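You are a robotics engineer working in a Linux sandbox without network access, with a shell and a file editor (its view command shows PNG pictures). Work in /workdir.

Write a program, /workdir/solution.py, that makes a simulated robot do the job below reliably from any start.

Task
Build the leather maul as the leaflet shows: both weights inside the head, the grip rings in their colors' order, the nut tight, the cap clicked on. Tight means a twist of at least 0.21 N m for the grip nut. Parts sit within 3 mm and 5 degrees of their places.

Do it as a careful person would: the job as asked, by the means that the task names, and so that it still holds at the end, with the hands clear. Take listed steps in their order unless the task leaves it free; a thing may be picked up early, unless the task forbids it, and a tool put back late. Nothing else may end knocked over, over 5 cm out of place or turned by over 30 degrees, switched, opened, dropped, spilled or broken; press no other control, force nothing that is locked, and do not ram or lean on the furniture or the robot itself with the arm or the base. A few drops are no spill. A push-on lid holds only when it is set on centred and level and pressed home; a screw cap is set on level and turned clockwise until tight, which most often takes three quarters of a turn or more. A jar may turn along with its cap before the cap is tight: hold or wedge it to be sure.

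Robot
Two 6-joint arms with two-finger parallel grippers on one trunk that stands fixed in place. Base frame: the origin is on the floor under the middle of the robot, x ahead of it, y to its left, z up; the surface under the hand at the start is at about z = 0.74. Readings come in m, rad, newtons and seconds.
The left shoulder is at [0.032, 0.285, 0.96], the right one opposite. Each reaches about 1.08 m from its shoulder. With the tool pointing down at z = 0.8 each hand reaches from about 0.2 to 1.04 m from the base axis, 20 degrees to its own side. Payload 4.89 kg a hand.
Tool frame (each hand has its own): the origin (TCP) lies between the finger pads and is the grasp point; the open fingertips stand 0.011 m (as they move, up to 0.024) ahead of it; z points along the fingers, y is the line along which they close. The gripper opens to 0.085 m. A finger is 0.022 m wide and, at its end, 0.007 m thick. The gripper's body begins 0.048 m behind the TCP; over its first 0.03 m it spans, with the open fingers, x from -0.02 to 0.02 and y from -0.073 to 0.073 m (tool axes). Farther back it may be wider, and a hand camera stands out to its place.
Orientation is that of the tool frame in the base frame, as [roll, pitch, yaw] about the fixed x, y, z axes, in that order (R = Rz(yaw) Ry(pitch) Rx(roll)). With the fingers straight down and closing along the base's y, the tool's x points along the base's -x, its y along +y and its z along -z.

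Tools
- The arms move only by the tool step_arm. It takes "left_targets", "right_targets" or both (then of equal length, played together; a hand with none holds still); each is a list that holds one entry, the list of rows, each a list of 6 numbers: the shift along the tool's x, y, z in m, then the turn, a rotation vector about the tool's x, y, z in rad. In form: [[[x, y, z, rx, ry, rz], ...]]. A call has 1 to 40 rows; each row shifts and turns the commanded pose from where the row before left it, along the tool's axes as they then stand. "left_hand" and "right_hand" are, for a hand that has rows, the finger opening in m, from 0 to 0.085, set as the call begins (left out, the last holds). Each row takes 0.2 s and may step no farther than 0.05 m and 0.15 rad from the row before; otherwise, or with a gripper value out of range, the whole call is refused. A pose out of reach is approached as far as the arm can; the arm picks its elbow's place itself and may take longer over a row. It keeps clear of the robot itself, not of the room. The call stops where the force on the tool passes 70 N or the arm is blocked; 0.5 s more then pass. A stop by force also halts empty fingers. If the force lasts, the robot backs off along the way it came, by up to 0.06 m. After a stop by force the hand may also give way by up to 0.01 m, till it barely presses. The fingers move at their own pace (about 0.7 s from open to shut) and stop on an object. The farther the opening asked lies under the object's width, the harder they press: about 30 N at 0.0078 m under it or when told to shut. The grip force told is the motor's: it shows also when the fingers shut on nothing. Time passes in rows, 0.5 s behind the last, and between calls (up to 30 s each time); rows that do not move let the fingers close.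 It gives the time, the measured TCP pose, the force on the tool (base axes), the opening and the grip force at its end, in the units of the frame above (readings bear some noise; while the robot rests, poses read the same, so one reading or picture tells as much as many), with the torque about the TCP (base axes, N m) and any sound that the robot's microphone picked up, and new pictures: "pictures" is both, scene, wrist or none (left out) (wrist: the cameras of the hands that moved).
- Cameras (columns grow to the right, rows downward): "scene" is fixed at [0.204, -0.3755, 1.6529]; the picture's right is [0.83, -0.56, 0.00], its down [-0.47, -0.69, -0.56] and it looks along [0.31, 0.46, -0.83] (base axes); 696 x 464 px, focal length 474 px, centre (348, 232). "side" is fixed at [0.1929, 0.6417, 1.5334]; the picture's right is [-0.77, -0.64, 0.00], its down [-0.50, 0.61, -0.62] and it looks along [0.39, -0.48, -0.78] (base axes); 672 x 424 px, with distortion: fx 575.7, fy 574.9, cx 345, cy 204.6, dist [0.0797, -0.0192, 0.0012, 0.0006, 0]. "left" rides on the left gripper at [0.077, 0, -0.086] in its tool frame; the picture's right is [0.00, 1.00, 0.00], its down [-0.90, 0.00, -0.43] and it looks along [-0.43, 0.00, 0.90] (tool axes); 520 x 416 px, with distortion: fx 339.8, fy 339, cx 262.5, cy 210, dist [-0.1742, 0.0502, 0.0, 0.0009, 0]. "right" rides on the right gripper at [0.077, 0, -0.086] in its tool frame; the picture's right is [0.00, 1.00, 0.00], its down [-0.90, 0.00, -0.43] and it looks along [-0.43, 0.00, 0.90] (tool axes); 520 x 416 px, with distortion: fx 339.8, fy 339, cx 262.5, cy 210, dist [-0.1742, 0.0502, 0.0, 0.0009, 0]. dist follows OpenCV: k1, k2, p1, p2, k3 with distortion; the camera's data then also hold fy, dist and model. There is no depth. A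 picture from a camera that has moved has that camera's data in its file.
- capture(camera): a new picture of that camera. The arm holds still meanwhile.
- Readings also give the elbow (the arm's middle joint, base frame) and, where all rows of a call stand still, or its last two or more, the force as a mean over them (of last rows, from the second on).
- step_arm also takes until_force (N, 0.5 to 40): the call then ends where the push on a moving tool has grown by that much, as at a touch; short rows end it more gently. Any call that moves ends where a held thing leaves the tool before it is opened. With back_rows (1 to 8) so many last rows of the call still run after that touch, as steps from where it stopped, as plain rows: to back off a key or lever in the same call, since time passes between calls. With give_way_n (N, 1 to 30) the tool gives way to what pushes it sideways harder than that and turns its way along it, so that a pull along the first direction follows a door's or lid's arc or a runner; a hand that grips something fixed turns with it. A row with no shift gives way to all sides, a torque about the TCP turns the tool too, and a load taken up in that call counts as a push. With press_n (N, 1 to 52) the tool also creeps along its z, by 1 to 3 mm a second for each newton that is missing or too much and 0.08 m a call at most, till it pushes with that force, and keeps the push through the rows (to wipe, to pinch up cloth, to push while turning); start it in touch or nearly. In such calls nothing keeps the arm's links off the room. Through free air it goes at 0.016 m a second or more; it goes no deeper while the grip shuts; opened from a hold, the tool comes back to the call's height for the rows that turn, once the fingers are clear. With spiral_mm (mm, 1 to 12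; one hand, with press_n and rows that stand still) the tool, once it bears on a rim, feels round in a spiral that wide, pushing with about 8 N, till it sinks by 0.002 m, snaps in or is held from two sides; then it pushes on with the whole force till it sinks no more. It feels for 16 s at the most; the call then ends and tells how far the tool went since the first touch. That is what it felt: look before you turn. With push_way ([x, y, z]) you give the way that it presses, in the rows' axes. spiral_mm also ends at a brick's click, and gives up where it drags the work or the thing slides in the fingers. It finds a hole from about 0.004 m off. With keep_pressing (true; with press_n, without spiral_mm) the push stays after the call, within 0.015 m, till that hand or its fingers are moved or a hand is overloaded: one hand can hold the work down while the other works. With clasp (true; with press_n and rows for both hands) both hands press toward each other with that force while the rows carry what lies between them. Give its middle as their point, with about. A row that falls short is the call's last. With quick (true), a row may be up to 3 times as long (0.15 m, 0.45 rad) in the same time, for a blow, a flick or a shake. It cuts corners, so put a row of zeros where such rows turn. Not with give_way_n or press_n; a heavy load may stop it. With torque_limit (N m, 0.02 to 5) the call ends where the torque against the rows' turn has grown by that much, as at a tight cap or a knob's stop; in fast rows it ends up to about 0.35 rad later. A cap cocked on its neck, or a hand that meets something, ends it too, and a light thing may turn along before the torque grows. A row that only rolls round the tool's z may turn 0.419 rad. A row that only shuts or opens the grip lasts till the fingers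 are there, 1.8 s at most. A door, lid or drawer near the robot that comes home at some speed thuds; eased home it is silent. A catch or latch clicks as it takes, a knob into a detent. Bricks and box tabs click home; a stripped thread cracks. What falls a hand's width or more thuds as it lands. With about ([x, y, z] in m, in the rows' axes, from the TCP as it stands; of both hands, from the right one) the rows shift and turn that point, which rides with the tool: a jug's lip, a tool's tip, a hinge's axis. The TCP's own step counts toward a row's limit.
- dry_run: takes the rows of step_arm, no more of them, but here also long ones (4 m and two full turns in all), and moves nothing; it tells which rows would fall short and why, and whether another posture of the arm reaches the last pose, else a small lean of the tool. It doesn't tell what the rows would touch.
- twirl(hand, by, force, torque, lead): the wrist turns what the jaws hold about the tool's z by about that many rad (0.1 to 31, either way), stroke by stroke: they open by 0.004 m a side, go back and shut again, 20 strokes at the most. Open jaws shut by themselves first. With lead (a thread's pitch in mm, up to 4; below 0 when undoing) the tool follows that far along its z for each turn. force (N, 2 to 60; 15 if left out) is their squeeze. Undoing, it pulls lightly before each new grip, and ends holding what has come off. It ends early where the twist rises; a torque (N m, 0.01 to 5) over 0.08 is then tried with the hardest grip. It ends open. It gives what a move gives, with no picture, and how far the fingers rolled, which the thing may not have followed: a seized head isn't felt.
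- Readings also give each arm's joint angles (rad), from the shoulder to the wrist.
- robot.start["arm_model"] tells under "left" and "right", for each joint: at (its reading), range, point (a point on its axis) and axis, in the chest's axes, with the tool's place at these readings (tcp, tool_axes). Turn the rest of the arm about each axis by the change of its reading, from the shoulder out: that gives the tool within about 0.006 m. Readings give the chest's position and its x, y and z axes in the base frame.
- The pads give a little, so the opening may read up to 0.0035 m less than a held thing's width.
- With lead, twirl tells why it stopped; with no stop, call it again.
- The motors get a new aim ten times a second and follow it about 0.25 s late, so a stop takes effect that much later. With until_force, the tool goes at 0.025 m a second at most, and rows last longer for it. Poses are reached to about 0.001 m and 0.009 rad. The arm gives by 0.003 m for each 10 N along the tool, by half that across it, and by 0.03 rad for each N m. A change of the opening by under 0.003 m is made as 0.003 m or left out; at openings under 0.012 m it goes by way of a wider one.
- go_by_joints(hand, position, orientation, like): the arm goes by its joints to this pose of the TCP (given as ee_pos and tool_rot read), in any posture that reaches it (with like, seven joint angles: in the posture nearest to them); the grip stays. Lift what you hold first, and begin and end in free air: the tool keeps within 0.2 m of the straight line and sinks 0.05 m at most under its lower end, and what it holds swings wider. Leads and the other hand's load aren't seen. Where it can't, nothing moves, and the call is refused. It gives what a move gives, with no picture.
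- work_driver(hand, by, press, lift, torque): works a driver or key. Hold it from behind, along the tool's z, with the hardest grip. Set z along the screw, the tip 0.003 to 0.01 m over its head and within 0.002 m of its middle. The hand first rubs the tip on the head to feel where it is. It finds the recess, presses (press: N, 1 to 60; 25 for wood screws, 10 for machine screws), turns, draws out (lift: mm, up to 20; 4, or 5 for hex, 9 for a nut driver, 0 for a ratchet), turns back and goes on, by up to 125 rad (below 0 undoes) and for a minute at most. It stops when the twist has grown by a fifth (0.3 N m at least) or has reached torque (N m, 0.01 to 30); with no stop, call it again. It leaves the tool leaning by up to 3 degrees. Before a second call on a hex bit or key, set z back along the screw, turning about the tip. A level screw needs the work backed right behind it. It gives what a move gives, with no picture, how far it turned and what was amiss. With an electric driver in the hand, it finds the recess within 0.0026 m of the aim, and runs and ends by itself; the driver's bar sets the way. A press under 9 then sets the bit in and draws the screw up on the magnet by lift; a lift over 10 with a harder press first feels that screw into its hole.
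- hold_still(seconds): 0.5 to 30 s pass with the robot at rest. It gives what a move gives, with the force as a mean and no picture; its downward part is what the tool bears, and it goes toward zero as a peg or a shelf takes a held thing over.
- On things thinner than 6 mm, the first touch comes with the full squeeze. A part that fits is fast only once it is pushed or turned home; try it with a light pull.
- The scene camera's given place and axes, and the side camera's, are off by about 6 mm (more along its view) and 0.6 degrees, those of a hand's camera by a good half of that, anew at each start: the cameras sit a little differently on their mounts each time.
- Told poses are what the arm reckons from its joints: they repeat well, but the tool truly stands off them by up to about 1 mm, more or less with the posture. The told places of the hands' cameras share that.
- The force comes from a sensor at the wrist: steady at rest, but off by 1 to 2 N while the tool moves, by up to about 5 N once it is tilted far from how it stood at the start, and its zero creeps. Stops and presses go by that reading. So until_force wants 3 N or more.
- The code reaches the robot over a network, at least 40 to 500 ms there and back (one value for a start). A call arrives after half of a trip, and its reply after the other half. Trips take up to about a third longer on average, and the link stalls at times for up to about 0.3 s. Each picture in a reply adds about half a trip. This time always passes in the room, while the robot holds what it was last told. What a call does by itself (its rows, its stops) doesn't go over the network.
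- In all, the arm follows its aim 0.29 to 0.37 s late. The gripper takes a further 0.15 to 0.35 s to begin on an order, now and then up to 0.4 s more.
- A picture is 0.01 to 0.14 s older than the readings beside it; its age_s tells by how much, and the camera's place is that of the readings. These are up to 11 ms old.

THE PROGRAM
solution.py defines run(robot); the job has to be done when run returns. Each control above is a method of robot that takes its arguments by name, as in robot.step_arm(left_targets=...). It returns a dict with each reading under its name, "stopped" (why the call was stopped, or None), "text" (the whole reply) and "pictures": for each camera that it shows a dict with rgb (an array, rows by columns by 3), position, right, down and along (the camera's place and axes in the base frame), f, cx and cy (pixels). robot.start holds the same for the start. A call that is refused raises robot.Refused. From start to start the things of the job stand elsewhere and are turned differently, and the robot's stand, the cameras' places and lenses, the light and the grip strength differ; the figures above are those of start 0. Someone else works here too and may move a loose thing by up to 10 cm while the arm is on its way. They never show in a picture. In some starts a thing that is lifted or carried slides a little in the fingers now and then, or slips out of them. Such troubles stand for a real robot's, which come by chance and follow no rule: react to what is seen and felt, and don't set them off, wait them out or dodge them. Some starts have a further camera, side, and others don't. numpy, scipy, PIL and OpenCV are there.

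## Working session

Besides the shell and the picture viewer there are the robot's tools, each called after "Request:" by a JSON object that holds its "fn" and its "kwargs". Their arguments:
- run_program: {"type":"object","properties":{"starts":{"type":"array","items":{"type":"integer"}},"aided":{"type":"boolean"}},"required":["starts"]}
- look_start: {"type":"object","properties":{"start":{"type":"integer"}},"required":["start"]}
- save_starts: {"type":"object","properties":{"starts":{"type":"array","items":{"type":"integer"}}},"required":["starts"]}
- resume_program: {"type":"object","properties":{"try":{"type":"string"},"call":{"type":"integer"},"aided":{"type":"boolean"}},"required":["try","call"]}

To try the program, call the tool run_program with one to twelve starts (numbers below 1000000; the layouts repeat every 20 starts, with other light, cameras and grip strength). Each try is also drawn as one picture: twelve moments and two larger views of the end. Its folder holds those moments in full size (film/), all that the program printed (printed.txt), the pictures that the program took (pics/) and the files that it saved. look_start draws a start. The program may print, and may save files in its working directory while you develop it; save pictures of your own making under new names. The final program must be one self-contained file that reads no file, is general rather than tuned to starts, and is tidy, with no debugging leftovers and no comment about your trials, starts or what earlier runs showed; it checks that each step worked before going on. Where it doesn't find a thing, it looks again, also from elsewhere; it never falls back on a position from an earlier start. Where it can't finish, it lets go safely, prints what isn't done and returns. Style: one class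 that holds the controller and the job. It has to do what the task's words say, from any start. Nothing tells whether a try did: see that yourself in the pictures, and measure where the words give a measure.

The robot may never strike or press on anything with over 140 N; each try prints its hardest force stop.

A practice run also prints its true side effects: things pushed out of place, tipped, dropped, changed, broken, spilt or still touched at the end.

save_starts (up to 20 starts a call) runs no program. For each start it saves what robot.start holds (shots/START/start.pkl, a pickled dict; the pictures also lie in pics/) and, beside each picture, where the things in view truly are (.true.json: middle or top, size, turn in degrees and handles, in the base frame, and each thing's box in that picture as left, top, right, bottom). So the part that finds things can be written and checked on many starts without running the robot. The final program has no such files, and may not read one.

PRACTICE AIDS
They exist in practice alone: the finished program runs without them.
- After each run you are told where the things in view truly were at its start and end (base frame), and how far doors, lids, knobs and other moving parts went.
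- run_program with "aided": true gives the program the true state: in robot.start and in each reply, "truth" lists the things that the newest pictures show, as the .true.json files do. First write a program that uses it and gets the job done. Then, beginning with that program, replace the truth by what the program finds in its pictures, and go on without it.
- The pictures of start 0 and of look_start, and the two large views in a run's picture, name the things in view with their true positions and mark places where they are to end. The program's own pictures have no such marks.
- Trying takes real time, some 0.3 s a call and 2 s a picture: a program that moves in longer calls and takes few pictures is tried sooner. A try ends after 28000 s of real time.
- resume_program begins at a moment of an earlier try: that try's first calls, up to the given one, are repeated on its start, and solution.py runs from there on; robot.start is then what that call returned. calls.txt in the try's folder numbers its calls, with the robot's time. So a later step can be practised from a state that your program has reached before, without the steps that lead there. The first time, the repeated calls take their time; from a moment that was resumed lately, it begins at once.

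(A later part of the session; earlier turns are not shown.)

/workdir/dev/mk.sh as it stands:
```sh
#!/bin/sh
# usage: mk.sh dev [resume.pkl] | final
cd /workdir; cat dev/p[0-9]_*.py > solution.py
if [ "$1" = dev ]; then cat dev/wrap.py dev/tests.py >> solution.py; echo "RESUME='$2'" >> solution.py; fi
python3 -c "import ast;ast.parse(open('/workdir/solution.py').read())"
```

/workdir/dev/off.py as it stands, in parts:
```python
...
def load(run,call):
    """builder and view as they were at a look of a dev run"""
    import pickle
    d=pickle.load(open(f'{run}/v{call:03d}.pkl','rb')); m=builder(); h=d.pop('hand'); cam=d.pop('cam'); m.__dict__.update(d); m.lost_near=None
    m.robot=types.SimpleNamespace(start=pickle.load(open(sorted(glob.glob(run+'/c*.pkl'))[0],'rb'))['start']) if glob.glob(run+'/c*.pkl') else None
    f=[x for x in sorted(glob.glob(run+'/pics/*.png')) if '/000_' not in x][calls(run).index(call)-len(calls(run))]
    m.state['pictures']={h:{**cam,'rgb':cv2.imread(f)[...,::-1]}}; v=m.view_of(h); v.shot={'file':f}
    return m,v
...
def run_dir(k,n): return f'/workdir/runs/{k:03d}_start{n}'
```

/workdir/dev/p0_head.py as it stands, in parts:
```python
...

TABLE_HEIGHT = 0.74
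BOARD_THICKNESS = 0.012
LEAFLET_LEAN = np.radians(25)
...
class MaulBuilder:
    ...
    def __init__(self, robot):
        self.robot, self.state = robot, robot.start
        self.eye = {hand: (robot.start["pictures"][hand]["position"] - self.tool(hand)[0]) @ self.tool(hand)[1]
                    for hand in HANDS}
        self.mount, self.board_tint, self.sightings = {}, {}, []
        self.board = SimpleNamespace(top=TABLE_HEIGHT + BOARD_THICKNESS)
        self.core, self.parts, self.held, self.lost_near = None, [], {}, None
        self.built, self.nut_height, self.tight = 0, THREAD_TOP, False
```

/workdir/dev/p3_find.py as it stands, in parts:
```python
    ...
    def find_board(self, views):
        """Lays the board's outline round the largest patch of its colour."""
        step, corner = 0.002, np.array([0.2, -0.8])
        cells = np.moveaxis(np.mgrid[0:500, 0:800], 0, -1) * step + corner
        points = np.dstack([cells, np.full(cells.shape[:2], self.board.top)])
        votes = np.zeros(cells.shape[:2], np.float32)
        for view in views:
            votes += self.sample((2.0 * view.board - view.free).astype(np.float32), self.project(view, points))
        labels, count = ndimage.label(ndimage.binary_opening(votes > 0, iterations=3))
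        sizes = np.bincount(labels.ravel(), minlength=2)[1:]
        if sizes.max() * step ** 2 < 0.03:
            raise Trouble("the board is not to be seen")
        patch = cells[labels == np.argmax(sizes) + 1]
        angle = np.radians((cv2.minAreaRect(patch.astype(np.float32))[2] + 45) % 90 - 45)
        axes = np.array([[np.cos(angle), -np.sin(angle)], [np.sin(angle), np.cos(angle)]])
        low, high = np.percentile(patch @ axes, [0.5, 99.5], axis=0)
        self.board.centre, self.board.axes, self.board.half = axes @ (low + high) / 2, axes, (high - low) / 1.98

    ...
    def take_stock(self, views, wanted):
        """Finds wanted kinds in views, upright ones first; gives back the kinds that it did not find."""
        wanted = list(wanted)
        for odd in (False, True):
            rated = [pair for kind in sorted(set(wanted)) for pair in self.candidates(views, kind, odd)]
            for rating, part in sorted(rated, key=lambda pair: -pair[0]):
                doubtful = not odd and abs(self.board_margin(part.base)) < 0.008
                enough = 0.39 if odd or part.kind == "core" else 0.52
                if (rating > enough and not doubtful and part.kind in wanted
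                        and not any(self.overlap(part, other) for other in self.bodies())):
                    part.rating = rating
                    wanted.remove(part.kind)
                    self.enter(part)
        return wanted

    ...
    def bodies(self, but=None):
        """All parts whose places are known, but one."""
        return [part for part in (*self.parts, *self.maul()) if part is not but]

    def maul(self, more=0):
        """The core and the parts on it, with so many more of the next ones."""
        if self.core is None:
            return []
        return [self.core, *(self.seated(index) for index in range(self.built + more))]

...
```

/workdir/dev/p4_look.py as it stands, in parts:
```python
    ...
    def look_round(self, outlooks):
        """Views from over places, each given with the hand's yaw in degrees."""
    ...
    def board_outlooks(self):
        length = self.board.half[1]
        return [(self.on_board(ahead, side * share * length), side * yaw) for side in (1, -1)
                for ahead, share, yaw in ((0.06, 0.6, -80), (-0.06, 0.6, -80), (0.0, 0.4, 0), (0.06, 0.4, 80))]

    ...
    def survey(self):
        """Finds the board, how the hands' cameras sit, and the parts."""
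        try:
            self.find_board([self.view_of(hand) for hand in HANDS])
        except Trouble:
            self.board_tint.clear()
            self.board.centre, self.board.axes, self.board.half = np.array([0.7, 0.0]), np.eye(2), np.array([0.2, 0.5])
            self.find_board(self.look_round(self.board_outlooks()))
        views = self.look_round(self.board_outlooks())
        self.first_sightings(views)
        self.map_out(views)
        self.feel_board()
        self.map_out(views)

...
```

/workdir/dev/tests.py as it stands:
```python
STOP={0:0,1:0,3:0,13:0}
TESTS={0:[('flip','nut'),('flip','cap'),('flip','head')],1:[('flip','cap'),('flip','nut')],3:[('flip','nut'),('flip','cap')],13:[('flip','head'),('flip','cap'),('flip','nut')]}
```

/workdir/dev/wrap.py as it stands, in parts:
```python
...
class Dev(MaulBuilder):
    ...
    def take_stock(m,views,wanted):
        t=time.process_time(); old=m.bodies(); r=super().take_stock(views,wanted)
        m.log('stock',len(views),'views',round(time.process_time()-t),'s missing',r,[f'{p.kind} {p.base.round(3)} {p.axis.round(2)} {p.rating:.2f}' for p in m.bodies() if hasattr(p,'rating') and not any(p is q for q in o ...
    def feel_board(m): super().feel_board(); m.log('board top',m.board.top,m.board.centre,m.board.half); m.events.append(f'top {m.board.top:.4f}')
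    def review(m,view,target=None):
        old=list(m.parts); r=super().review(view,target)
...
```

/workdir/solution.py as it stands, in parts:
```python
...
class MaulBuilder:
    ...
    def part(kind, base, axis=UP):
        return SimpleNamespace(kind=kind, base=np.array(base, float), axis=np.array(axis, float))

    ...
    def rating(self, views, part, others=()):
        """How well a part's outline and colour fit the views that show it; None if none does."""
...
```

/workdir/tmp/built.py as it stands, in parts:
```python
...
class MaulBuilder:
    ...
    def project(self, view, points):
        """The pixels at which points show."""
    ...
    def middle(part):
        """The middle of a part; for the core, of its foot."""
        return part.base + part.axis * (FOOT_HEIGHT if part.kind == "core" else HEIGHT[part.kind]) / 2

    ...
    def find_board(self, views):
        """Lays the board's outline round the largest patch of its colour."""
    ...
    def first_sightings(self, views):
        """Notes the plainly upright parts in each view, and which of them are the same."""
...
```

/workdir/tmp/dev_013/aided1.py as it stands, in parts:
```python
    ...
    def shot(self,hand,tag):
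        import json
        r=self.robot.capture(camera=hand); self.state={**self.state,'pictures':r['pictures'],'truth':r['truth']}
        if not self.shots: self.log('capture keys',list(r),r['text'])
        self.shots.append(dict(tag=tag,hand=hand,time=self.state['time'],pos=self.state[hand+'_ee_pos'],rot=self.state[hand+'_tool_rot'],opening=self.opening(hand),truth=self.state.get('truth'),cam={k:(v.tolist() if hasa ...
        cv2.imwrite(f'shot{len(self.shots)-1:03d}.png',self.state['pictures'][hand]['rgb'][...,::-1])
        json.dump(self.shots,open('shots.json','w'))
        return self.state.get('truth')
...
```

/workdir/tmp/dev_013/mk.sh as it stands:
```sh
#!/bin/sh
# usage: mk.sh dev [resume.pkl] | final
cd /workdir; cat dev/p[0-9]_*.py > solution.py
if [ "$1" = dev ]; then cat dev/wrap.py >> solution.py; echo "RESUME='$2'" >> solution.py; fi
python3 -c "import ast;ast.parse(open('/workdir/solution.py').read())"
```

View /workdir/tmp/a.png

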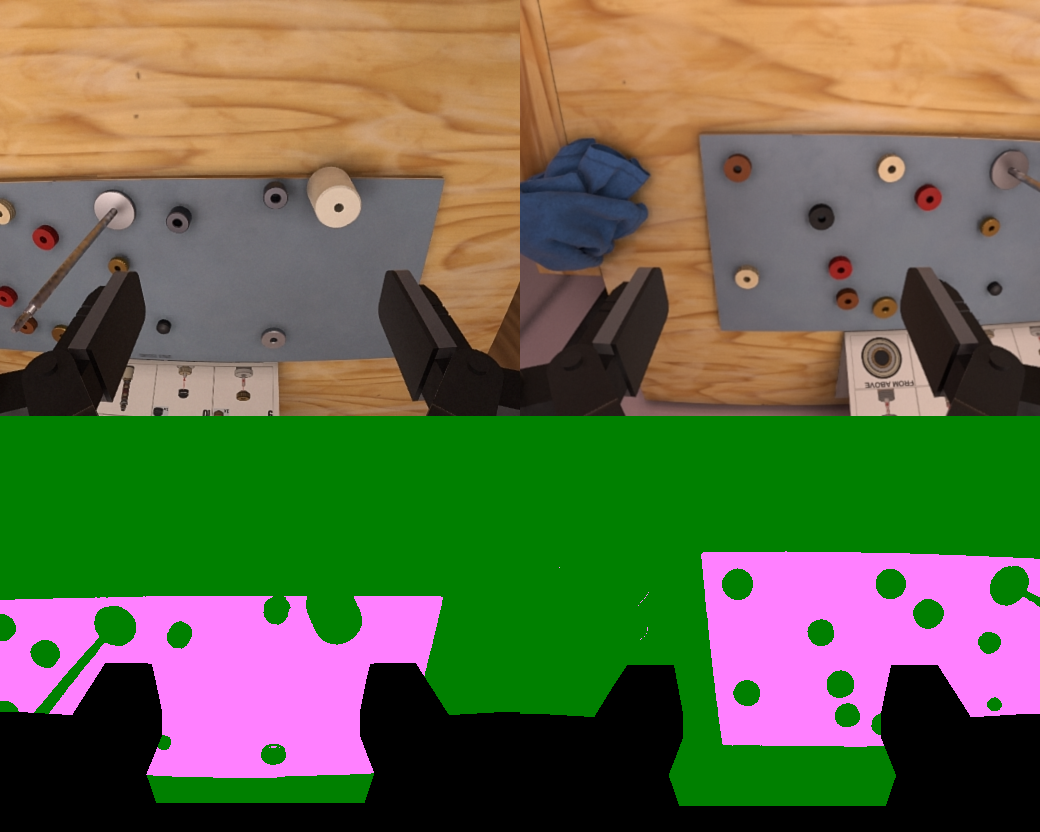

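```bash
cd /workdir; python3 - <<'E'
import re
p='dev/p4_look.py'; s=open(p).read()
old=s[s.index("        except Trouble:\n            self.board_tint.clear()"):s.index("        self.first_sightings(views)")]
new='''        except Trouble:
            self.board_tint.clear()
        for _ in range(3):
            thought = np.r_[self.board.centre, self.board.half]
            views = self.look_round(self.board_outlooks())
            self.find_board(views)
            if np.abs(np.r_[self.board.centre, self.board.half] - thought).max() < 0.04:
                break
'''
s=s.replace(old,new); open(p,'w').write(s)
p='dev/p0_head.py'; s=open(p).read()
s=s.replace("        self.board = SimpleNamespace(top=TABLE_HEIGHT + BOARD_THICKNESS)\n",
"        self.board = SimpleNamespace(top=TABLE_HEIGHT + BOARD_THICKNESS, axes=np.eye(2),\n                                     centre=WORK_AREA[0], half=WORK_AREA[1])\n")
s=s.replace("TABLE_HEIGHT = 0.74\n","# The middle and the half sizes of the area that the hands look over when they haven't seen the board yet.\nWORK_AREA = np.array([[0.7, 0.0], [0.2, 0.5]])\nTABLE_HEIGHT = 0.74\n")
open(p,'w').write(s)
E
cat > tmp/nut.py <<'E'
import sys; sys.path.insert(0,'dev')
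from off import *
ims=[]
for n,cs in ((80,(42,44,54,56)),(81,(60,62)),(83,(53,55))):
    run=run_dir(17,n)
    for c in cs:
        m,v=load(run,c)
        p=[p for p in m.parts if p.kind=='nut'][0]
        px=m.project(v,m.middle(p)).astype(int)
        im=cv2.imread(v.shot['file']); im=cv2.copyMakeBorder(im,60,60,60,60,0)[px[1]:px[1]+120,px[0]:px[0]+120]
        im=(255*(im/255.)**0.7).astype(np.uint8)
        ims.append(cv2.resize(im,None,fx=3,fy=3,interpolation=cv2.INTER_CUBIC)); print(n,c,p.axis,np.linalg.norm(v.place-p.base))
cv2.imwrite('tmp/a.png',np.vstack([np.hstack(ims[:4]),np.hstack(ims[4:])]))
E
OMP_NUM_THREADS=1 python3 tmp/nut.py
```

```text
80 42 [-0.26  0.97  0.  ] 0.1881511108648459
80 44 [-0.25  0.97  0.  ] 0.1278775243631943Traceback (most recent call last):
  File "/workdir/tmp/nut.py", line 8, in <module>
    p=[p for p in m.parts if p.kind=='nut'][0]
      ~~~~~~~~~~~~~~~~~~~~~~~~~~~~~~~~~~~~~^^^
IndexError: list index out of range
```

View /workdir/tmp/a.png

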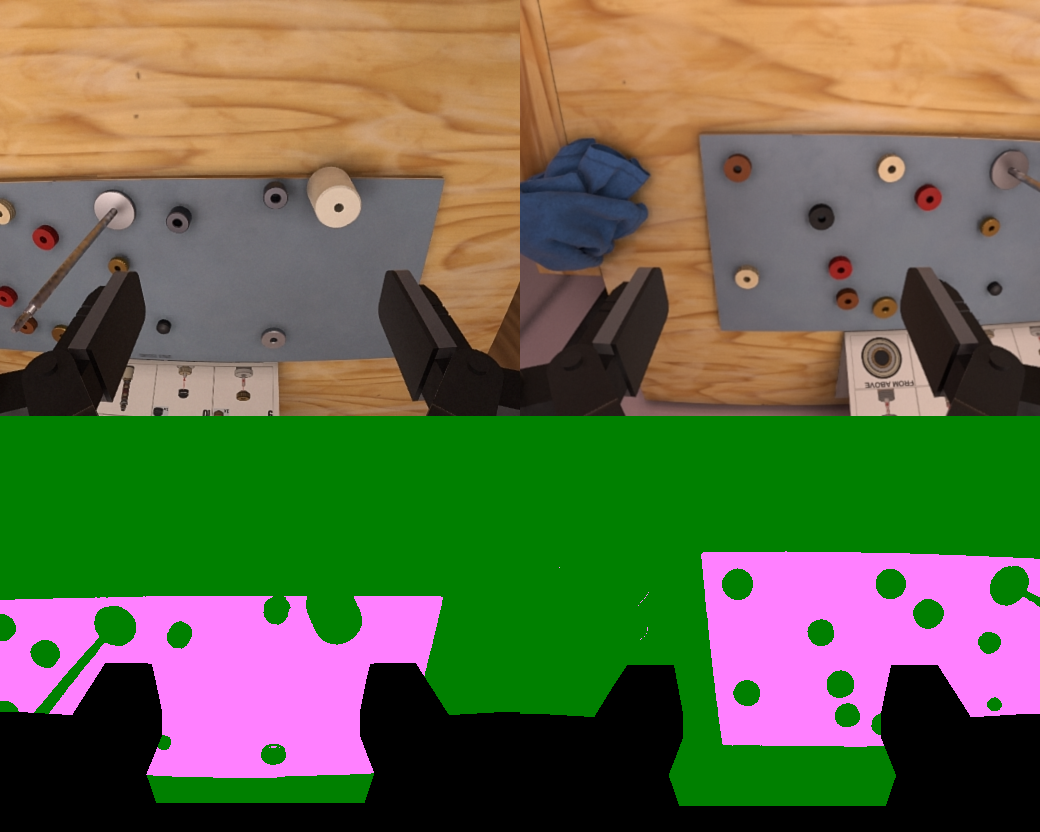

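```bash
cd /workdir; cat > tmp/nut.py <<'E'
import sys; sys.path.insert(0,'dev')
from off import *
ims=[]
for n,cs in ((80,(42,44,54,56)),(81,(60,62)),(83,(53,55))):
    run=run_dir(17,n)
    for c in cs:
        m,v=load(run,c)
        t=[t for t in m.state['truth'] if t['name']=='grip nut'][0]
        px=m.project(v,np.array(t['centre'])).astype(int)
        im=cv2.imread(v.shot['file']); im=cv2.copyMakeBorder(im,60,60,60,60,0)[px[1]+15:px[1]+105,px[0]+15:px[0]+105]
        im=(255*(im/255.)**0.7).astype(np.uint8)
        ims.append(cv2.resize(im,None,fx=4,fy=4,interpolation=cv2.INTER_CUBIC)); print(n,c,t,np.linalg.norm(v.place-t['centre']))
cv2.imwrite('tmp/a.png',np.vstack([np.hstack(ims[:4]),np.hstack(ims[4:])]))
E
OMP_NUM_THREADS=1 python3 tmp/nut.py
```

```text
80 42 {'name': 'grip nut', 'centre': [0.675, 0.205, 0.766], 'size': [0.028, 0.028, 0.015], 'yaw': 15.0, 'tilt': 90, 'foot_top_z': [0.748, 0.784]} 0.18808446701002277
80 44 {'name': 'grip nut', 'centre': [0.675, 0.205, 0.766], 'size': [0.028, 0.028, 0.015], 'yaw': 15.0, 'tilt': 90, 'foot_top_z': [0.748, 0.784]} 0.12751244452528163
80 54 {'name': 'grip nut', 'centre': [0.669, 0.434, 0.759], 'size': [0.028, 0.028, 0.015], 'yaw': 120.0, 'tilt': 180, 'foot_top_z': [0.752, 0.767]} 0.4006227244873904
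80 56 {'name': 'grip nut', 'centre': [0.669, 0.434, 0.759], 'size': [0.028, 0.028, 0.015], 'yaw': 120.0, 'tilt': 180, 'foot_top_z': [0.752, 0.767]} 0.39994987704723645
81 60 {'name': 'grip nut', 'centre': [0.654, -0.092, 0.759], 'size': [0.028, 0.028, 0.015], 'yaw': -150.0, 'tilt': 180, 'foot_top_z': [0.752, 0.767]} 0.39924835433730627
81 62 {'name': 'grip nut', 'centre': [0.654, -0.092, 0.759], 'size': [0.028, 0.028, 0.015], 'yaw': -150.0, 'tilt': 180, 'foot_top_z': [0.752, 0.767]} 0.3993612189869377
83 53 {'name': 'grip nut', 'centre': [0.721, -0.128, 0.759], 'size': [0.028, 0.028, 0.015], 'yaw': -64.0, 'tilt': 180, 'foot_top_z': [0.752, 0.767]} 0.3999339268504481
83 55 {'name': 'grip nut', 'centre': [0.721, -0.128, 0.759], 'size': [0.028, 0.028, 0.015], 'yaw': -64.0, 'tilt': 180, 'foot_top_z': [0.752, 0.767]} 0.4004042973808914
```

View /workdir/tmp/a.png

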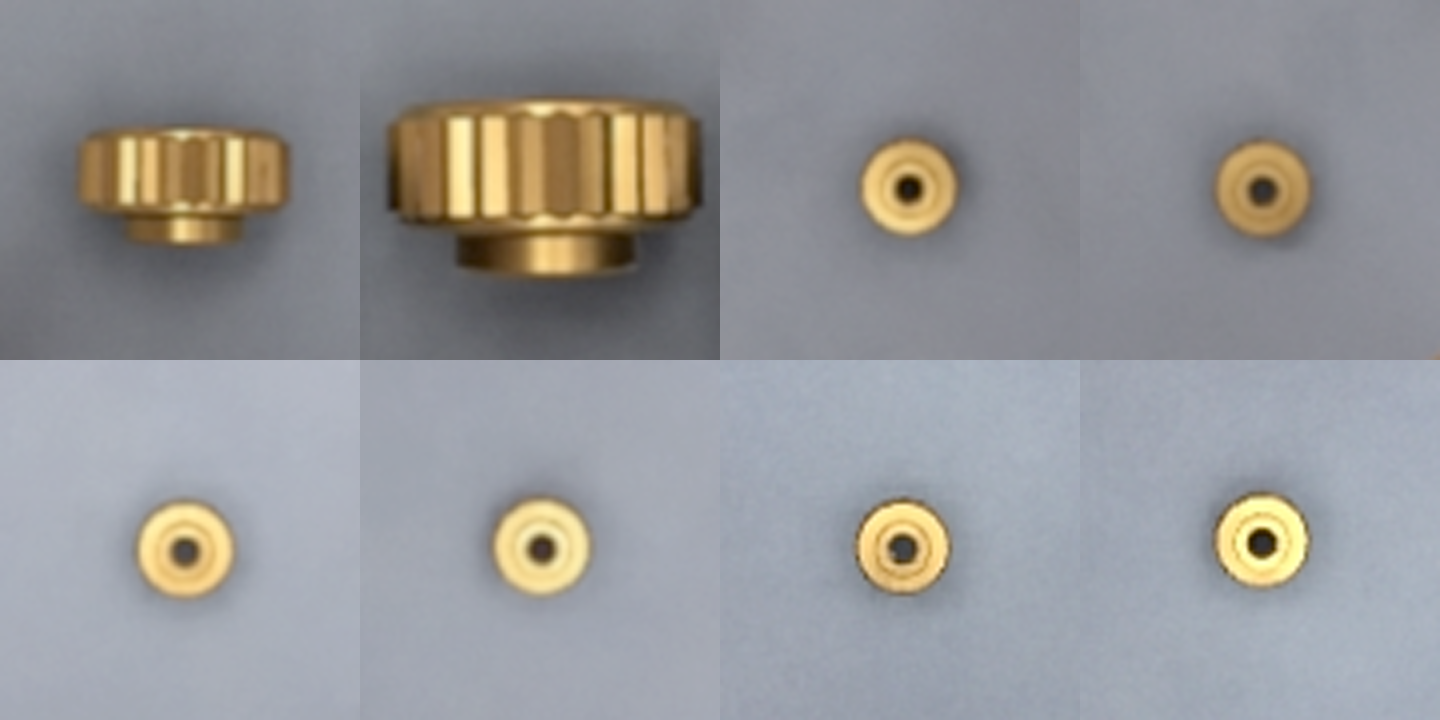

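```bash
cd /workdir; python3 - <<'E'
p='dev/p3_find.py'; s=open(p).read()
s=s.replace("                    part.rating = rating\n",""); open(p,'w').write(s)
p='dev/wrap.py'; s=open(p).read()
s=s.replace("old=m.bodies(); r=super().take_stock(views,wanted)\n","old=m.bodies(); r=super().take_stock(views,wanted)\n        for p in [*m.parts,*m.maul()[:1]]:\n            if not any(p is q for q in old): p.rating=m.rating(views,p,m.bodies(p)) or 0\n")
open(p,'w').write(s)
E
printf 'STOP={}\nTESTS={}\n' > dev/tests.py
cat > dev/lint.py <<'E'
import ast,re,collections
src=open('/workdir/solution.py').read()
for i,l in enumerate(src.split('\n'),1):
    if len(l)>120 or l!=l.rstrip(): print('line',i,len(l))
t=ast.parse(src)
loads=collections.Counter(n.id for n in ast.walk(t) if isinstance(n,ast.Name) and isinstance(n.ctx,ast.Load))
attrs=collections.Counter(n.attr for n in ast.walk(t) if isinstance(n,ast.Attribute) and isinstance(n.ctx,ast.Load))
for n in t.body:
    if isinstance(n,(ast.Import,ast.ImportFrom)):
        for a in n.names:
            if not loads[a.asname or a.name]: print('unused import',a.name)
    if isinstance(n,ast.Assign):
        for x in ast.walk(n.targets[0]):
            if isinstance(x,ast.Name) and not loads[x.id]: print('unused const',x.id)
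for f in ast.walk(t):
    if isinstance(f,ast.FunctionDef):
        if not attrs[f.name] and not loads[f.name] and f.name not in('run','__init__'): print('unused fn',f.name)
        st={n.id for n in ast.walk(f) if isinstance(n,ast.Name) and isinstance(n.ctx,ast.Store)}|{a.arg for a in f.args.args}
        ld={n.id for n in ast.walk(f) if isinstance(n,ast.Name) and isinstance(n.ctx,ast.Load)}
        if st-ld-{'_'}: print('unused local',f.name,st-ld-{'_'})
print(len(src.split('\n')),'lines')
E
sh dev/mk.sh final; python3 dev/lint.py
```

```text
unused local find_board {'count'}
1613 lines
```

```bash
cd /workdir; sed -i 's/        labels, count = ndimage.label(ndimage.binary_opening(votes > 0, iterations=3))/        labels = ndimage.label(ndimage.binary_opening(votes > 0, iterations=3))[0]/' dev/p3_find.py; sh dev/mk.sh final; python3 dev/lint.py; cp solution.py dev/final_A.py
```

```text
1613 lines
```

Request:
{"fn": "run_program", "kwargs": {"starts": [200,201,202,203,204,205,206,207,212,213]}}

```text
start 200: the program ran to its end; ended at 1023 s after 329 calls; force stops 0; side effects: none; picture: runs/019_start200/film.png
truly, at the start (base frame, m): maul core middle [0.495, -0.071, 0.863], turned -81.0 degrees; maul weight middle [0.554, 0.135, 0.762], turned -6.0 degrees; maul weight middle [0.539, 0.306, 0.762], turned -35.0 degrees; maul head middle [0.542, 0.423, 0.782], turned 48.0 degrees; brass collar middle [0.585, 0.063, 0.757], turned 27.0 degrees; black grip ring middle [0.741, 0.043, 0.759], turned -75.0 degrees; brown grip ring middle [0.58, -0.229, 0.759], turned -127.0 degrees; cream grip ring middle [0.751, -0.228, 0.759], turned -105.0 degrees; red grip ring middle [0.557, 0.187, 0.759], turned 98.0 degrees; red grip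 ring middle [0.71, -0.149, 0.759], turned 24.0 degrees; cream grip ring middle [0.585, -0.091, 0.759], turned -90.0 degrees; brown grip ring middle [0.657, 0.073, 0.759], turned -118.0 degrees; black grip ring middle [0.578, -0.29, 0.759], turned -72.0 degrees; pommel disc middle [0.742, 0.098, 0.757], turned 88.0 degrees; grip nut middle [0.659, 0.156, 0.759], turned 159.0 degrees; end cap middle [0.594, 0.274, 0.76], turned -129.0 degrees
truly, at the end (base frame, m): maul core middle [0.499, -0.07, 0.863], turned -81.0 degrees; maul weight middle [0.499, -0.07, 0.77], turned -9.0 degrees; maul weight middle [0.499, -0.07, 0.79], turned 24.0 degrees; maul head middle [0.499, -0.07, 0.79], turned 79.0 degrees; brass collar middle [0.499, -0.07, 0.825], turned -17.0 degrees; black grip ring middle [0.499, -0.071, 0.931], turned -90.0 degrees; brown grip ring middle [0.499, -0.07, 0.85], turned -142.0 degrees; cream grip ring middle [0.499, -0.07, 0.864], turned -93.0 degrees; red grip ring middle [0.499, -0.071, 0.891], turned 100.0 degrees; red grip ring middle [0.499, -0.071, 0.877], turned 21.0 degrees; cream grip ring middle [0.499, -0.071, 0.904], turned -118.0 degrees; brown grip ring middle [0.499, -0.07, 0.917], turned -161.0 degrees; black grip ring middle [0.499, -0.07, 0.837], turned -86.0 degrees; pommel disc middle [0.499, -0.07, 0.943], turned 117.0 degrees; grip nut middle [0.499, -0.07, 0.955], turned 136.0 degrees; end cap middle [0.499, -0.07, 0.973], turned -144.0 degrees

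start 201: the program ran to its end; ended at 987 s after 300 calls; force stops 0; side effects: none; picture: runs/019_start201/film.png
truly, at the start (base frame, m): maul core middle [0.511, 0.051, 0.863], turned -177.0 degrees; maul weight middle [0.525, -0.036, 0.762], turned 103.0 degrees; maul weight middle [0.495, 0.255, 0.762], turned 173.0 degrees; maul head middle [0.564, 0.355, 0.782], turned 68.0 degrees; brass collar middle [0.671, 0.198, 0.757], turned -169.0 degrees; black grip ring middle [0.596, 0.076, 0.759], turned -25.0 degrees; brown grip ring middle [0.552, -0.361, 0.759], turned 102.0 degrees; cream grip ring middle [0.696, -0.359, 0.759], turned -151.0 degrees; red grip ring middle [0.567, -0.155, 0.759], turned 76.0 degrees; red grip ring middle [0.649, -0.243, 0.759], turned 165.0 degrees; cream grip ring middle [0.519, -0.092, 0.759], turned -99.0 degrees; brown grip ring middle [0.754, -0.111, 0.759], turned 30.0 degrees; black grip ring middle [0.612, -0.303, 0.759], turned 149.0 degrees; pommel disc middle [0.709, 0.104, 0.757], turned -64.0 degrees; grip nut middle [0.663, 0.256, 0.759], turned -48.0 degrees; end cap middle [0.744, 0.01, 0.76], turned -141.0 degrees
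truly, at the end (base frame, m): maul core middle [0.511, 0.047, 0.863], turned -178.0 degrees; maul weight middle [0.511, 0.047, 0.77], turned 73.0 degrees; maul weight middle [0.511, 0.047, 0.79], turned -138.0 degrees; maul head middle [0.511, 0.047, 0.79], turned 98.0 degrees; brass collar middle [0.511, 0.047, 0.825], turned 146.0 degrees; black grip ring middle [0.511, 0.047, 0.931], turned -25.0 degrees; brown grip ring middle [0.511, 0.047, 0.917], turned 102.0 degrees; cream grip ring middle [0.511, 0.047, 0.864], turned -135.0 degrees; red grip ring middle [0.511, 0.047, 0.89], turned 74.0 degrees; red grip ring middle [0.511, 0.047, 0.877], turned 170.0 degrees; cream grip ring middle [0.511, 0.047, 0.904], turned -101.0 degrees; brown grip ring middle [0.511, 0.047, 0.85], turned 60.0 degrees; black grip ring middle [0.511, 0.047, 0.837], turned 54.0 degrees; pommel disc middle [0.511, 0.047, 0.943], turned -65.0 degrees; grip nut middle [0.511, 0.047, 0.955], turned -109.0 degrees; end cap middle [0.511, 0.047, 0.973], turned -127.0 degrees

start 202: the program ran to its end; ended at 1122 s after 319 calls; force stops 0; side effects: none; picture: runs/019_start202/film.png
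truly, at the start (base frame, m): maul core middle [0.63, -0.118, 0.863], turned -104.0 degrees; maul weight middle [0.565, 0.07, 0.762], turned 84.0 degrees; maul weight middle [0.587, 0.258, 0.762], turned 47.0 degrees; maul head middle [0.558, 0.367, 0.782], turned -99.0 degrees; brass collar middle [0.702, -0.103, 0.757], turned -8.0 degrees; black grip ring middle [0.732, -0.003, 0.759], turned -135.0 degrees; brown grip ring middle [0.556, -0.224, 0.759], turned 129.0 degrees; cream grip ring middle [0.733, -0.338, 0.759], turned 68.0 degrees; red grip ring middle [0.553, -0.145, 0.759], turned -105.0 degrees; red grip ring middle [0.785, -0.272, 0.759], turned -33.0 degrees; cream grip ring middle [0.57, -0.043, 0.759], turned 176.0 degrees; brown grip ring middle [0.768, 0.065, 0.759], turned -23.0 degrees; black grip ring middle [0.624, -0.263, 0.759], turned 61.0 degrees; pommel disc middle [0.796, 0.232, 0.757], turned 7.0 degrees; grip nut middle [0.686, 0.111, 0.759], turned 95.0 degrees; end cap middle [0.836, -0.065, 0.76], turned 9.0 degrees
truly, at the end (base frame, m): maul core middle [0.63, -0.118, 0.863], turned -104.0 degrees; maul weight middle [0.63, -0.118, 0.79], turned 65.0 degrees; maul weight middle [0.63, -0.118, 0.77], turned 107.0 degrees; maul head middle [0.63, -0.118, 0.79], turned -46.0 degrees; brass collar middle [0.63, -0.118, 0.825], turned -4.0 degrees; black grip ring middle [0.63, -0.118, 0.931], turned -135.0 degrees; brown grip ring middle [0.63, -0.118, 0.917], turned 113.0 degrees; cream grip ring middle [0.63, -0.118, 0.863], turned 89.0 degrees; red grip ring middle [0.63, -0.118, 0.89], turned -105.0 degrees; red grip ring middle [0.63, -0.118, 0.877], turned -35.0 degrees; cream grip ring middle [0.63, -0.118, 0.904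], turned -179.0 degrees; brown grip ring middle [0.63, -0.118, 0.85], turned -12.0 degrees; black grip ring middle [0.63, -0.118, 0.837], turned 30.0 degrees; pommel disc middle [0.63, -0.118, 0.942], turned 15.0 degrees; grip nut middle [0.63, -0.118, 0.955], turned 12.0 degrees; end cap middle [0.63, -0.118, 0.973], turned 9.0 degrees

start 203: the program ran to its end; ended at 945 s after 304 calls; force stops 0; side effects: none; picture: runs/019_start203/film.png
truly, at the start (base frame, m): maul core middle [0.605, 0.075, 0.863], turned -46.0 degrees; maul weight middle [0.572, 0.181, 0.762], turned -69.0 degrees; maul weight middle [0.593, 0.262, 0.762], turned 115.0 degrees; maul head middle [0.666, 0.341, 0.782], turned 158.0 degrees; brass collar middle [0.73, 0.109, 0.757], turned -28.0 degrees; black grip ring middle [0.691, -0.02, 0.759], turned -111.0 degrees; brown grip ring middle [0.583, -0.291, 0.759], turned 100.0 degrees; cream grip ring middle [0.762, -0.255, 0.759], turned 107.0 degrees; red grip ring middle [0.607, -0.1, 0.759], turned -161.0 degrees; red grip ring middle [0.783, -0.326, 0.759], turned -91.0 degrees; cream grip ring middle [0.603, -0.01, 0.759], turned 179.0 degrees; brown grip ring middle [0.707, 0.04, 0.759], turned -73.0 degrees; black grip ring middle [0.593, -0.2, 0.759], turned 12.0 degrees; pommel disc middle [0.71, 0.255, 0.757], turned -90.0 degrees; grip nut middle [0.816, 0.17, 0.759], turned 59.0 degrees; end cap middle [0.82, 0.253, 0.76], turned -153.0 degrees
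truly, at the end (base frame, m): maul core middle [0.605, 0.075, 0.863], turned -47.0 degrees; maul weight middle [0.605, 0.075, 0.79], turned -25.0 degrees; maul weight middle [0.605, 0.074, 0.77], turned 115.0 degrees; maul head middle [0.605, 0.075, 0.79], turned -157.0 degrees; brass collar middle [0.605, 0.075, 0.825], turned -44.0 degrees; black grip ring middle [0.605, 0.074, 0.931], turned -111.0 degrees; brown grip ring middle [0.605, 0.075, 0.85], turned 69.0 degrees; cream grip ring middle [0.605, 0.074, 0.864], turned 113.0 degrees; red grip ring middle [0.605, 0.075, 0.891], turned -165.0 degrees; red grip ring middle [0.605, 0.074, 0.877], turned -93.0 degrees; cream grip ring middle [0.605, 0.074, 0.904], turned 165.0 degrees; brown grip ring middle [0.605, 0.074, 0.917], turned -75.0 degrees; black grip ring middle [0.605, 0.075, 0.837], turned -44.0 degrees; pommel disc middle [0.605, 0.074, 0.943], turned -91.0 degrees; grip nut middle [0.605, 0.075, 0.955], turned 16.0 degrees; end cap middle [0.605, 0.075, 0.973], turned -153.0 degrees

start 204: the program ran to its end; ended at 1121 s after 330 calls; force stops 0; side effects: none; picture: runs/019_start204/film.png
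truly, at the start (base frame, m): maul core middle [0.632, -0.011, 0.863], turned 26.0 degrees; maul weight middle [0.625, 0.067, 0.762], turned 55.0 degrees; maul weight middle [0.586, 0.249, 0.762], turned 28.0 degrees; maul head middle [0.653, 0.352, 0.782], turned -104.0 degrees; brass collar middle [0.727, 0.253, 0.757], turned -56.0 degrees; black grip ring middle [0.714, 0.093, 0.759], turned 143.0 degrees; brown grip ring middle [0.523, -0.224, 0.755], turned -17.0 degrees; cream grip ring middle [0.717, -0.334, 0.759], turned -8.0 degrees; red grip ring middle [0.563, -0.098, 0.759], turned 16.0 degrees; red grip ring middle [0.725, -0.228, 0.759], turned 96.0 degrees; cream grip ring middle [0.555, -0.153, 0.759], turned -76.0 degrees; brown grip ring middle [0.762, -0.053, 0.759], turned -52.0 degrees; black grip ring middle [0.585, -0.34, 0.759], turned 51.0 degrees; pommel disc middle [0.712, 0.015, 0.757], turned -32.0 degrees; grip nut middle [0.791, 0.138, 0.759], turned 81.0 degrees; end cap middle [0.828, 0.016, 0.76], turned -65.0 degrees
truly, at the end (base frame, m): maul core middle [0.63, -0.011, 0.863], turned 25.0 degrees; maul weight middle [0.631, -0.011, 0.79], turned 70.0 degrees; maul weight middle [0.631, -0.011, 0.77], turned 103.0 degrees; maul head middle [0.63, -0.011, 0.79], turned -75.0 degrees; brass collar middle [0.631, -0.011, 0.825], turned -56.0 degrees; black grip ring middle [0.631, -0.011, 0.837], turned 128.0 degrees; brown grip ring middle [0.631, -0.011, 0.917], turned 151.0 degrees; cream grip ring middle [0.63, -0.011, 0.864], turned 3.0 degrees; red grip ring middle [0.631, -0.011, 0.891], turned -1.0 degrees; red grip ring middle [0.63, -0.011, 0.877], turned 107.0 degrees; cream grip ring middle [0.631, -0.011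, 0.904], turned -77.0 degrees; brown grip ring middle [0.631, -0.011, 0.85], turned -22.0 degrees; black grip ring middle [0.63, -0.011, 0.931], turned 50.0 degrees; pommel disc middle [0.631, -0.011, 0.943], turned -19.0 degrees; grip nut middle [0.63, -0.011, 0.955], turned 36.0 degrees; end cap middle [0.63, -0.011, 0.973], turned -5.0 degrees

start 205: the program ran to its end; ended at 1287 s after 340 calls; force stops 0; side effects: none; picture: runs/019_start205/film.png
truly, at the start (base frame, m): maul core middle [0.596, -0.092, 0.863], turned 170.0 degrees; maul weight middle [0.577, -0.008, 0.762], turned -7.0 degrees; maul weight middle [0.574, 0.168, 0.762], turned 63.0 degrees; maul head middle [0.606, 0.311, 0.782], turned 75.0 degrees; brass collar middle [0.698, -0.062, 0.757], turned 93.0 degrees; black grip ring middle [0.67, 0.101, 0.759], turned 124.0 degrees; brown grip ring middle [0.573, -0.427, 0.759], turned 131.0 degrees; cream grip ring middle [0.763, -0.288, 0.759], turned 135.0 degrees; red grip ring middle [0.522, -0.209, 0.755], turned -50.0 degrees; red grip ring middle [0.712, -0.441, 0.759], turned -83.0 degrees; cream grip ring middle [0.62, -0.268, 0.759], turned -83.0 degrees; brown grip ring middle [0.827, 0.029, 0.759], turned -81.0 degrees; black grip ring middle [0.628, -0.354, 0.759], turned 83.0 degrees; pommel disc middle [0.729, 0.004, 0.757], turned -115.0 degrees; grip nut middle [0.696, -0.179, 0.759], turned -81.0 degrees; end cap middle [0.746, -0.115, 0.76], turned 122.0 degrees
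truly, at the end (base frame, m): maul core middle [0.597, -0.092, 0.863], turned 169.0 degrees; maul weight middle [0.597, -0.092, 0.79], turned 7.0 degrees; maul weight middle [0.597, -0.092, 0.77], turned 107.0 degrees; maul head middle [0.597, -0.092, 0.79], turned 119.0 degrees; brass collar middle [0.597, -0.091, 0.825], turned 92.0 degrees; black grip ring middle [0.597, -0.092, 0.837], turned 139.0 degrees; brown grip ring middle [0.597, -0.091, 0.85], turned 70.0 degrees; cream grip ring middle [0.597, -0.092, 0.904], turned 133.0 degrees; red grip ring middle [0.597, -0.092, 0.89], turned -91.0 degrees; red grip ring middle [0.597, -0.092, 0.877], turned -88.0 degrees; cream grip ring middle [0.597, -0.092, 0.864], turned -65.0 degrees; brown grip ring middle [0.597, -0.092, 0.917], turned -23.0 degrees; black grip ring middle [0.597, -0.092, 0.931], turned 81.0 degrees; pommel disc middle [0.597, -0.092, 0.943], turned -117.0 degrees; grip nut middle [0.597, -0.092, 0.955], turned -130.0 degrees; end cap middle [0.597, -0.092, 0.973], turned 122.0 degrees

start 206: the program ran to its end; ended at 1043 s after 327 calls; force stops 0; side effects: none; picture: runs/019_start206/film.png
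truly, at the start (base frame, m): maul core middle [0.583, 0.134, 0.863], turned 163.0 degrees; maul weight middle [0.56, 0.217, 0.762], turned 32.0 degrees; maul weight middle [0.538, 0.271, 0.762], turned -138.0 degrees; maul head middle [0.562, 0.365, 0.782], turned -49.0 degrees; brass collar middle [0.783, 0.198, 0.757], turned -105.0 degrees; black grip ring middle [0.745, -0.158, 0.759], turned -95.0 degrees; brown grip ring middle [0.567, -0.215, 0.759], turned 53.0 degrees; cream grip ring middle [0.708, -0.237, 0.759], turned 40.0 degrees; red grip ring middle [0.547, -0.112, 0.759], turned -130.0 degrees; red grip ring middle [0.709, -0.351, 0.759], turned 25.0 degrees; cream grip ring middle [0.604, -0.126, 0.759], turned -13.0 degrees; brown grip ring middle [0.829, -0.044, 0.759], turned -85.0 degrees; black grip ring middle [0.654, -0.313, 0.759], turned -101.0 degrees; pommel disc middle [0.802, 0.097, 0.757], turned -56.0 degrees; grip nut middle [0.726, 0.106, 0.759], turned -112.0 degrees; end cap middle [0.71, -0.022, 0.76], turned 103.0 degrees
truly, at the end (base frame, m): maul core middle [0.587, 0.139, 0.863], turned 162.0 degrees; maul weight middle [0.586, 0.139, 0.77], turned 61.0 degrees; maul weight middle [0.587, 0.139, 0.79], turned -64.0 degrees; maul head middle [0.587, 0.139, 0.79], turned -15.0 degrees; brass collar middle [0.587, 0.139, 0.825], turned -137.0 degrees; black grip ring middle [0.587, 0.139, 0.931], turned -112.0 degrees; brown grip ring middle [0.587, 0.139, 0.85], turned 35.0 degrees; cream grip ring middle [0.587, 0.139, 0.904], turned 22.0 degrees; red grip ring middle [0.587, 0.139, 0.89], turned -127.0 degrees; red grip ring middle [0.587, 0.139, 0.877], turned 32.0 degrees; cream grip ring middle [0.587, 0.139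, 0.863], turned -8.0 degrees; brown grip ring middle [0.587, 0.139, 0.917], turned -149.0 degrees; black grip ring middle [0.587, 0.139, 0.837], turned -131.0 degrees; pommel disc middle [0.587, 0.139, 0.942], turned 75.0 degrees; grip nut middle [0.587, 0.139, 0.955], turned 151.0 degrees; end cap middle [0.587, 0.139, 0.973], turned 119.0 degrees

start 207: the program ran to its end; ended at 1124 s after 336 calls; force stops 0; side effects: none; picture: runs/019_start207/film.png
truly, at the start (base frame, m): maul core middle [0.44, -0.143, 0.756], turned -102.0 degrees; maul weight middle [0.656, 0.102, 0.762], turned -136.0 degrees; maul weight middle [0.642, 0.216, 0.762], turned -90.0 degrees; maul head middle [0.726, 0.355, 0.782], turned 97.0 degrees; brass collar middle [0.756, -0.026, 0.757], turned -88.0 degrees; black grip ring middle [0.816, 0.148, 0.759], turned -149.0 degrees; brown grip ring middle [0.644, -0.262, 0.759], turned 123.0 degrees; cream grip ring middle [0.789, -0.376, 0.759], turned -127.0 degrees; red grip ring middle [0.597, 0.121, 0.759], turned -79.0 degrees; red grip ring middle [0.814, -0.284, 0.759], turned 17.0 degrees; cream grip ring middle [0.68, -0.056, 0.759], turned -158.0 degrees; brown grip ring middle [0.866, -0.172, 0.759], turned -47.0 degrees; black grip ring middle [0.698, -0.401, 0.759], turned 151.0 degrees; pommel disc middle [0.722, 0.051, 0.757], turned -156.0 degrees; grip nut middle [0.738, 0.199, 0.759], turned -138.0 degrees; end cap middle [0.812, -0.12, 0.76], turned 129.0 degrees
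truly, at the end (base frame, m): maul core middle [0.717, -0.172, 0.863], turned -103.0 degrees; maul weight middle [0.717, -0.172, 0.77], turned -106.0 degrees; maul weight middle [0.717, -0.172, 0.79], turned -45.0 degrees; maul head middle [0.717, -0.171, 0.79], turned 126.0 degrees; brass collar middle [0.717, -0.171, 0.825], turned -103.0 degrees; black grip ring middle [0.717, -0.171, 0.931], turned -120.0 degrees; brown grip ring middle [0.717, -0.172, 0.85], turned 90.0 degrees; cream grip ring middle [0.717, -0.171, 0.864], turned -120.0 degrees; red grip ring middle [0.717, -0.171, 0.891], turned 1.0 degrees; red grip ring middle [0.717, -0.171, 0.877], turned 20.0 degrees; cream grip ring middle [0.717, -0.171, 0.904], turned -160.0 degrees; brown grip ring middle [0.717, -0.171, 0.917], turned -47.0 degrees; black grip ring middle [0.717, -0.171, 0.837], turned -150.0 degrees; pommel disc middle [0.717, -0.171, 0.943], turned -157.0 degrees; grip nut middle [0.717, -0.172, 0.955], turned -105.0 degrees; end cap middle [0.717, -0.172, 0.973], turned 158.0 degrees

start 212: the program ran to its end; ended at 1092 s after 329 calls; force stops 0; side effects: none; picture: runs/019_start212/film.png
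truly, at the start (base frame, m): maul core middle [0.711, 0.061, 0.863], turned 170.0 degrees; maul weight middle [0.651, 0.196, 0.762], turned 50.0 degrees; maul weight middle [0.706, 0.233, 0.762], turned -47.0 degrees; maul head middle [0.659, 0.356, 0.782], turned -71.0 degrees; brass collar middle [0.896, 0.194, 0.757], turned 119.0 degrees; black grip ring middle [0.867, 0.019, 0.759], turned -37.0 degrees; brown grip ring middle [0.64, -0.282, 0.759], turned -41.0 degrees; cream grip ring middle [0.814, -0.34, 0.759], turned 159.0 degrees; red grip ring middle [0.706, -0.097, 0.759], turned -124.0 degrees; red grip ring middle [0.864, -0.237, 0.759], turned 115.0 degrees; cream grip ring middle [0.687, -0.16, 0.759], turned 130.0 degrees; brown grip ring middle [0.855, -0.176, 0.759], turned -29.0 degrees; black grip ring middle [0.725, -0.351, 0.759], turned 73.0 degrees; pommel disc middle [0.799, 0.019, 0.757], turned -123.0 degrees; grip nut middle [0.828, 0.231, 0.759], turned 104.0 degrees; end cap middle [0.903, 0.075, 0.76], turned -46.0 degrees
truly, at the end (base frame, m): maul core middle [0.714, 0.061, 0.863], turned 169.0 degrees; maul weight middle [0.714, 0.061, 0.77], turned 35.0 degrees; maul weight middle [0.714, 0.061, 0.79], turned -47.0 degrees; maul head middle [0.714, 0.061, 0.79], turned -54.0 degrees; brass collar middle [0.714, 0.061, 0.825], turned 74.0 degrees; black grip ring middle [0.714, 0.06, 0.837], turned -67.0 degrees; brown grip ring middle [0.714, 0.06, 0.917], turned -42.0 degrees; cream grip ring middle [0.714, 0.06, 0.864], turned 151.0 degrees; red grip ring middle [0.714, 0.06, 0.891], turned -125.0 degrees; red grip ring middle [0.714, 0.06, 0.877], turned 121.0 degrees; cream grip ring middle [0.713, 0.061, 0.904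], turned 130.0 degrees; brown grip ring middle [0.714, 0.06, 0.85], turned 1.0 degrees; black grip ring middle [0.714, 0.06, 0.931], turned 75.0 degrees; pommel disc middle [0.714, 0.06, 0.943], turned -105.0 degrees; grip nut middle [0.714, 0.061, 0.955], turned 62.0 degrees; end cap middle [0.714, 0.061, 0.973], turned -76.0 degrees

start 213: the program ran to its end; ended at 935 s after 301 calls; force stops 0; side effects: none; picture: runs/019_start213/film.png
truly, at the start (base frame, m): maul core middle [0.621, 0.032, 0.863], turned 46.0 degrees; maul weight middle [0.632, 0.118, 0.762], turned 122.0 degrees; maul weight middle [0.599, 0.24, 0.762], turned 88.0 degrees; maul head middle [0.593, 0.307, 0.782], turned 50.0 degrees; brass collar middle [0.854, -0.113, 0.757], turned 156.0 degrees; black grip ring middle [0.82, -0.035, 0.759], turned 130.0 degrees; brown grip ring middle [0.622, -0.332, 0.759], turned -133.0 degrees; cream grip ring middle [0.79, -0.328, 0.759], turned -163.0 degrees; red grip ring middle [0.662, -0.081, 0.759], turned -149.0 degrees; red grip ring middle [0.774, -0.192, 0.759], turned -73.0 degrees; cream grip ring middle [0.621, -0.139, 0.759], turned -164.0 degrees; brown grip ring middle [0.833, -0.176, 0.759], turned 80.0 degrees; black grip ring middle [0.691, -0.224, 0.759], turned -10.0 degrees; pommel disc middle [0.846, 0.241, 0.757], turned -110.0 degrees; grip nut middle [0.706, 0.022, 0.759], turned 32.0 degrees; end cap middle [0.823, 0.069, 0.76], turned 152.0 degrees
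truly, at the end (base frame, m): maul core middle [0.619, 0.03, 0.863], turned 45.0 degrees; maul weight middle [0.619, 0.03, 0.77], turned 150.0 degrees; maul weight middle [0.619, 0.03, 0.79], turned 162.0 degrees; maul head middle [0.619, 0.03, 0.79], turned 78.0 degrees; brass collar middle [0.619, 0.03, 0.825], turned -170.0 degrees; black grip ring middle [0.619, 0.03, 0.931], turned 137.0 degrees; brown grip ring middle [0.619, 0.03, 0.85], turned -164.0 degrees; cream grip ring middle [0.619, 0.03, 0.864], turned -155.0 degrees; red grip ring middle [0.619, 0.03, 0.891], turned -149.0 degrees; red grip ring middle [0.619, 0.03, 0.877], turned -75.0 degrees; cream grip ring middle [0.619, 0.03, 0.904], turned -168.0 degrees; brown grip ring middle [0.619, 0.03, 0.917], turned 77.0 degrees; black grip ring middle [0.619, 0.03, 0.837], turned 2.0 degrees; pommel disc middle [0.619, 0.03, 0.943], turned -109.0 degrees; grip nut middle [0.619, 0.03, 0.955], turned -25.0 degrees; end cap middle [0.619, 0.03, 0.973], turned 137.0 degrees
```

```bash
cd /workdir; wc -c runs/019_*/printed.txt; ls runs/019_start205; grep -n twirl runs/019_start205/calls.txt | cut -c1-250; grep -c . runs/019_start205/calls.txt; tail -12 runs/019_start205/calls.txt | cut -c1-200
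```

```text
0 runs/019_start200/printed.txt
0 runs/019_start201/printed.txt
0 runs/019_start202/printed.txt
0 runs/019_start203/printed.txt
0 runs/019_start204/printed.txt
0 runs/019_start205/printed.txt
0 runs/019_start206/printed.txt
0 runs/019_start207/printed.txt
0 runs/019_start212/printed.txt
0 runs/019_start213/printed.txt
0 total
calls.txt
film
film.png
pics
printed.txt
solution.py
277:277 811.8 s twirl
283:283 872.5 s twirl
289:289 932.8 s twirl
295:295 1007.7 s twirl
301:301 1083.4 s twirl
307:307 1170.6 s twirl
313:313 1231.6 s twirl
340
329 1268.5 s step_arm
330 1270.2 s step_arm
331 1273.1 s step_arm
332 1274.0 s step_arm
333 1275.5 s step_arm
334 1277.5 s step_arm
335 1279.6 s step_arm
336 1281.5 s step_arm
337 1282.4 s step_arm
338 1283.3 s step_arm
339 1284.2 s step_arm
340 1287.5 s step_arm
```

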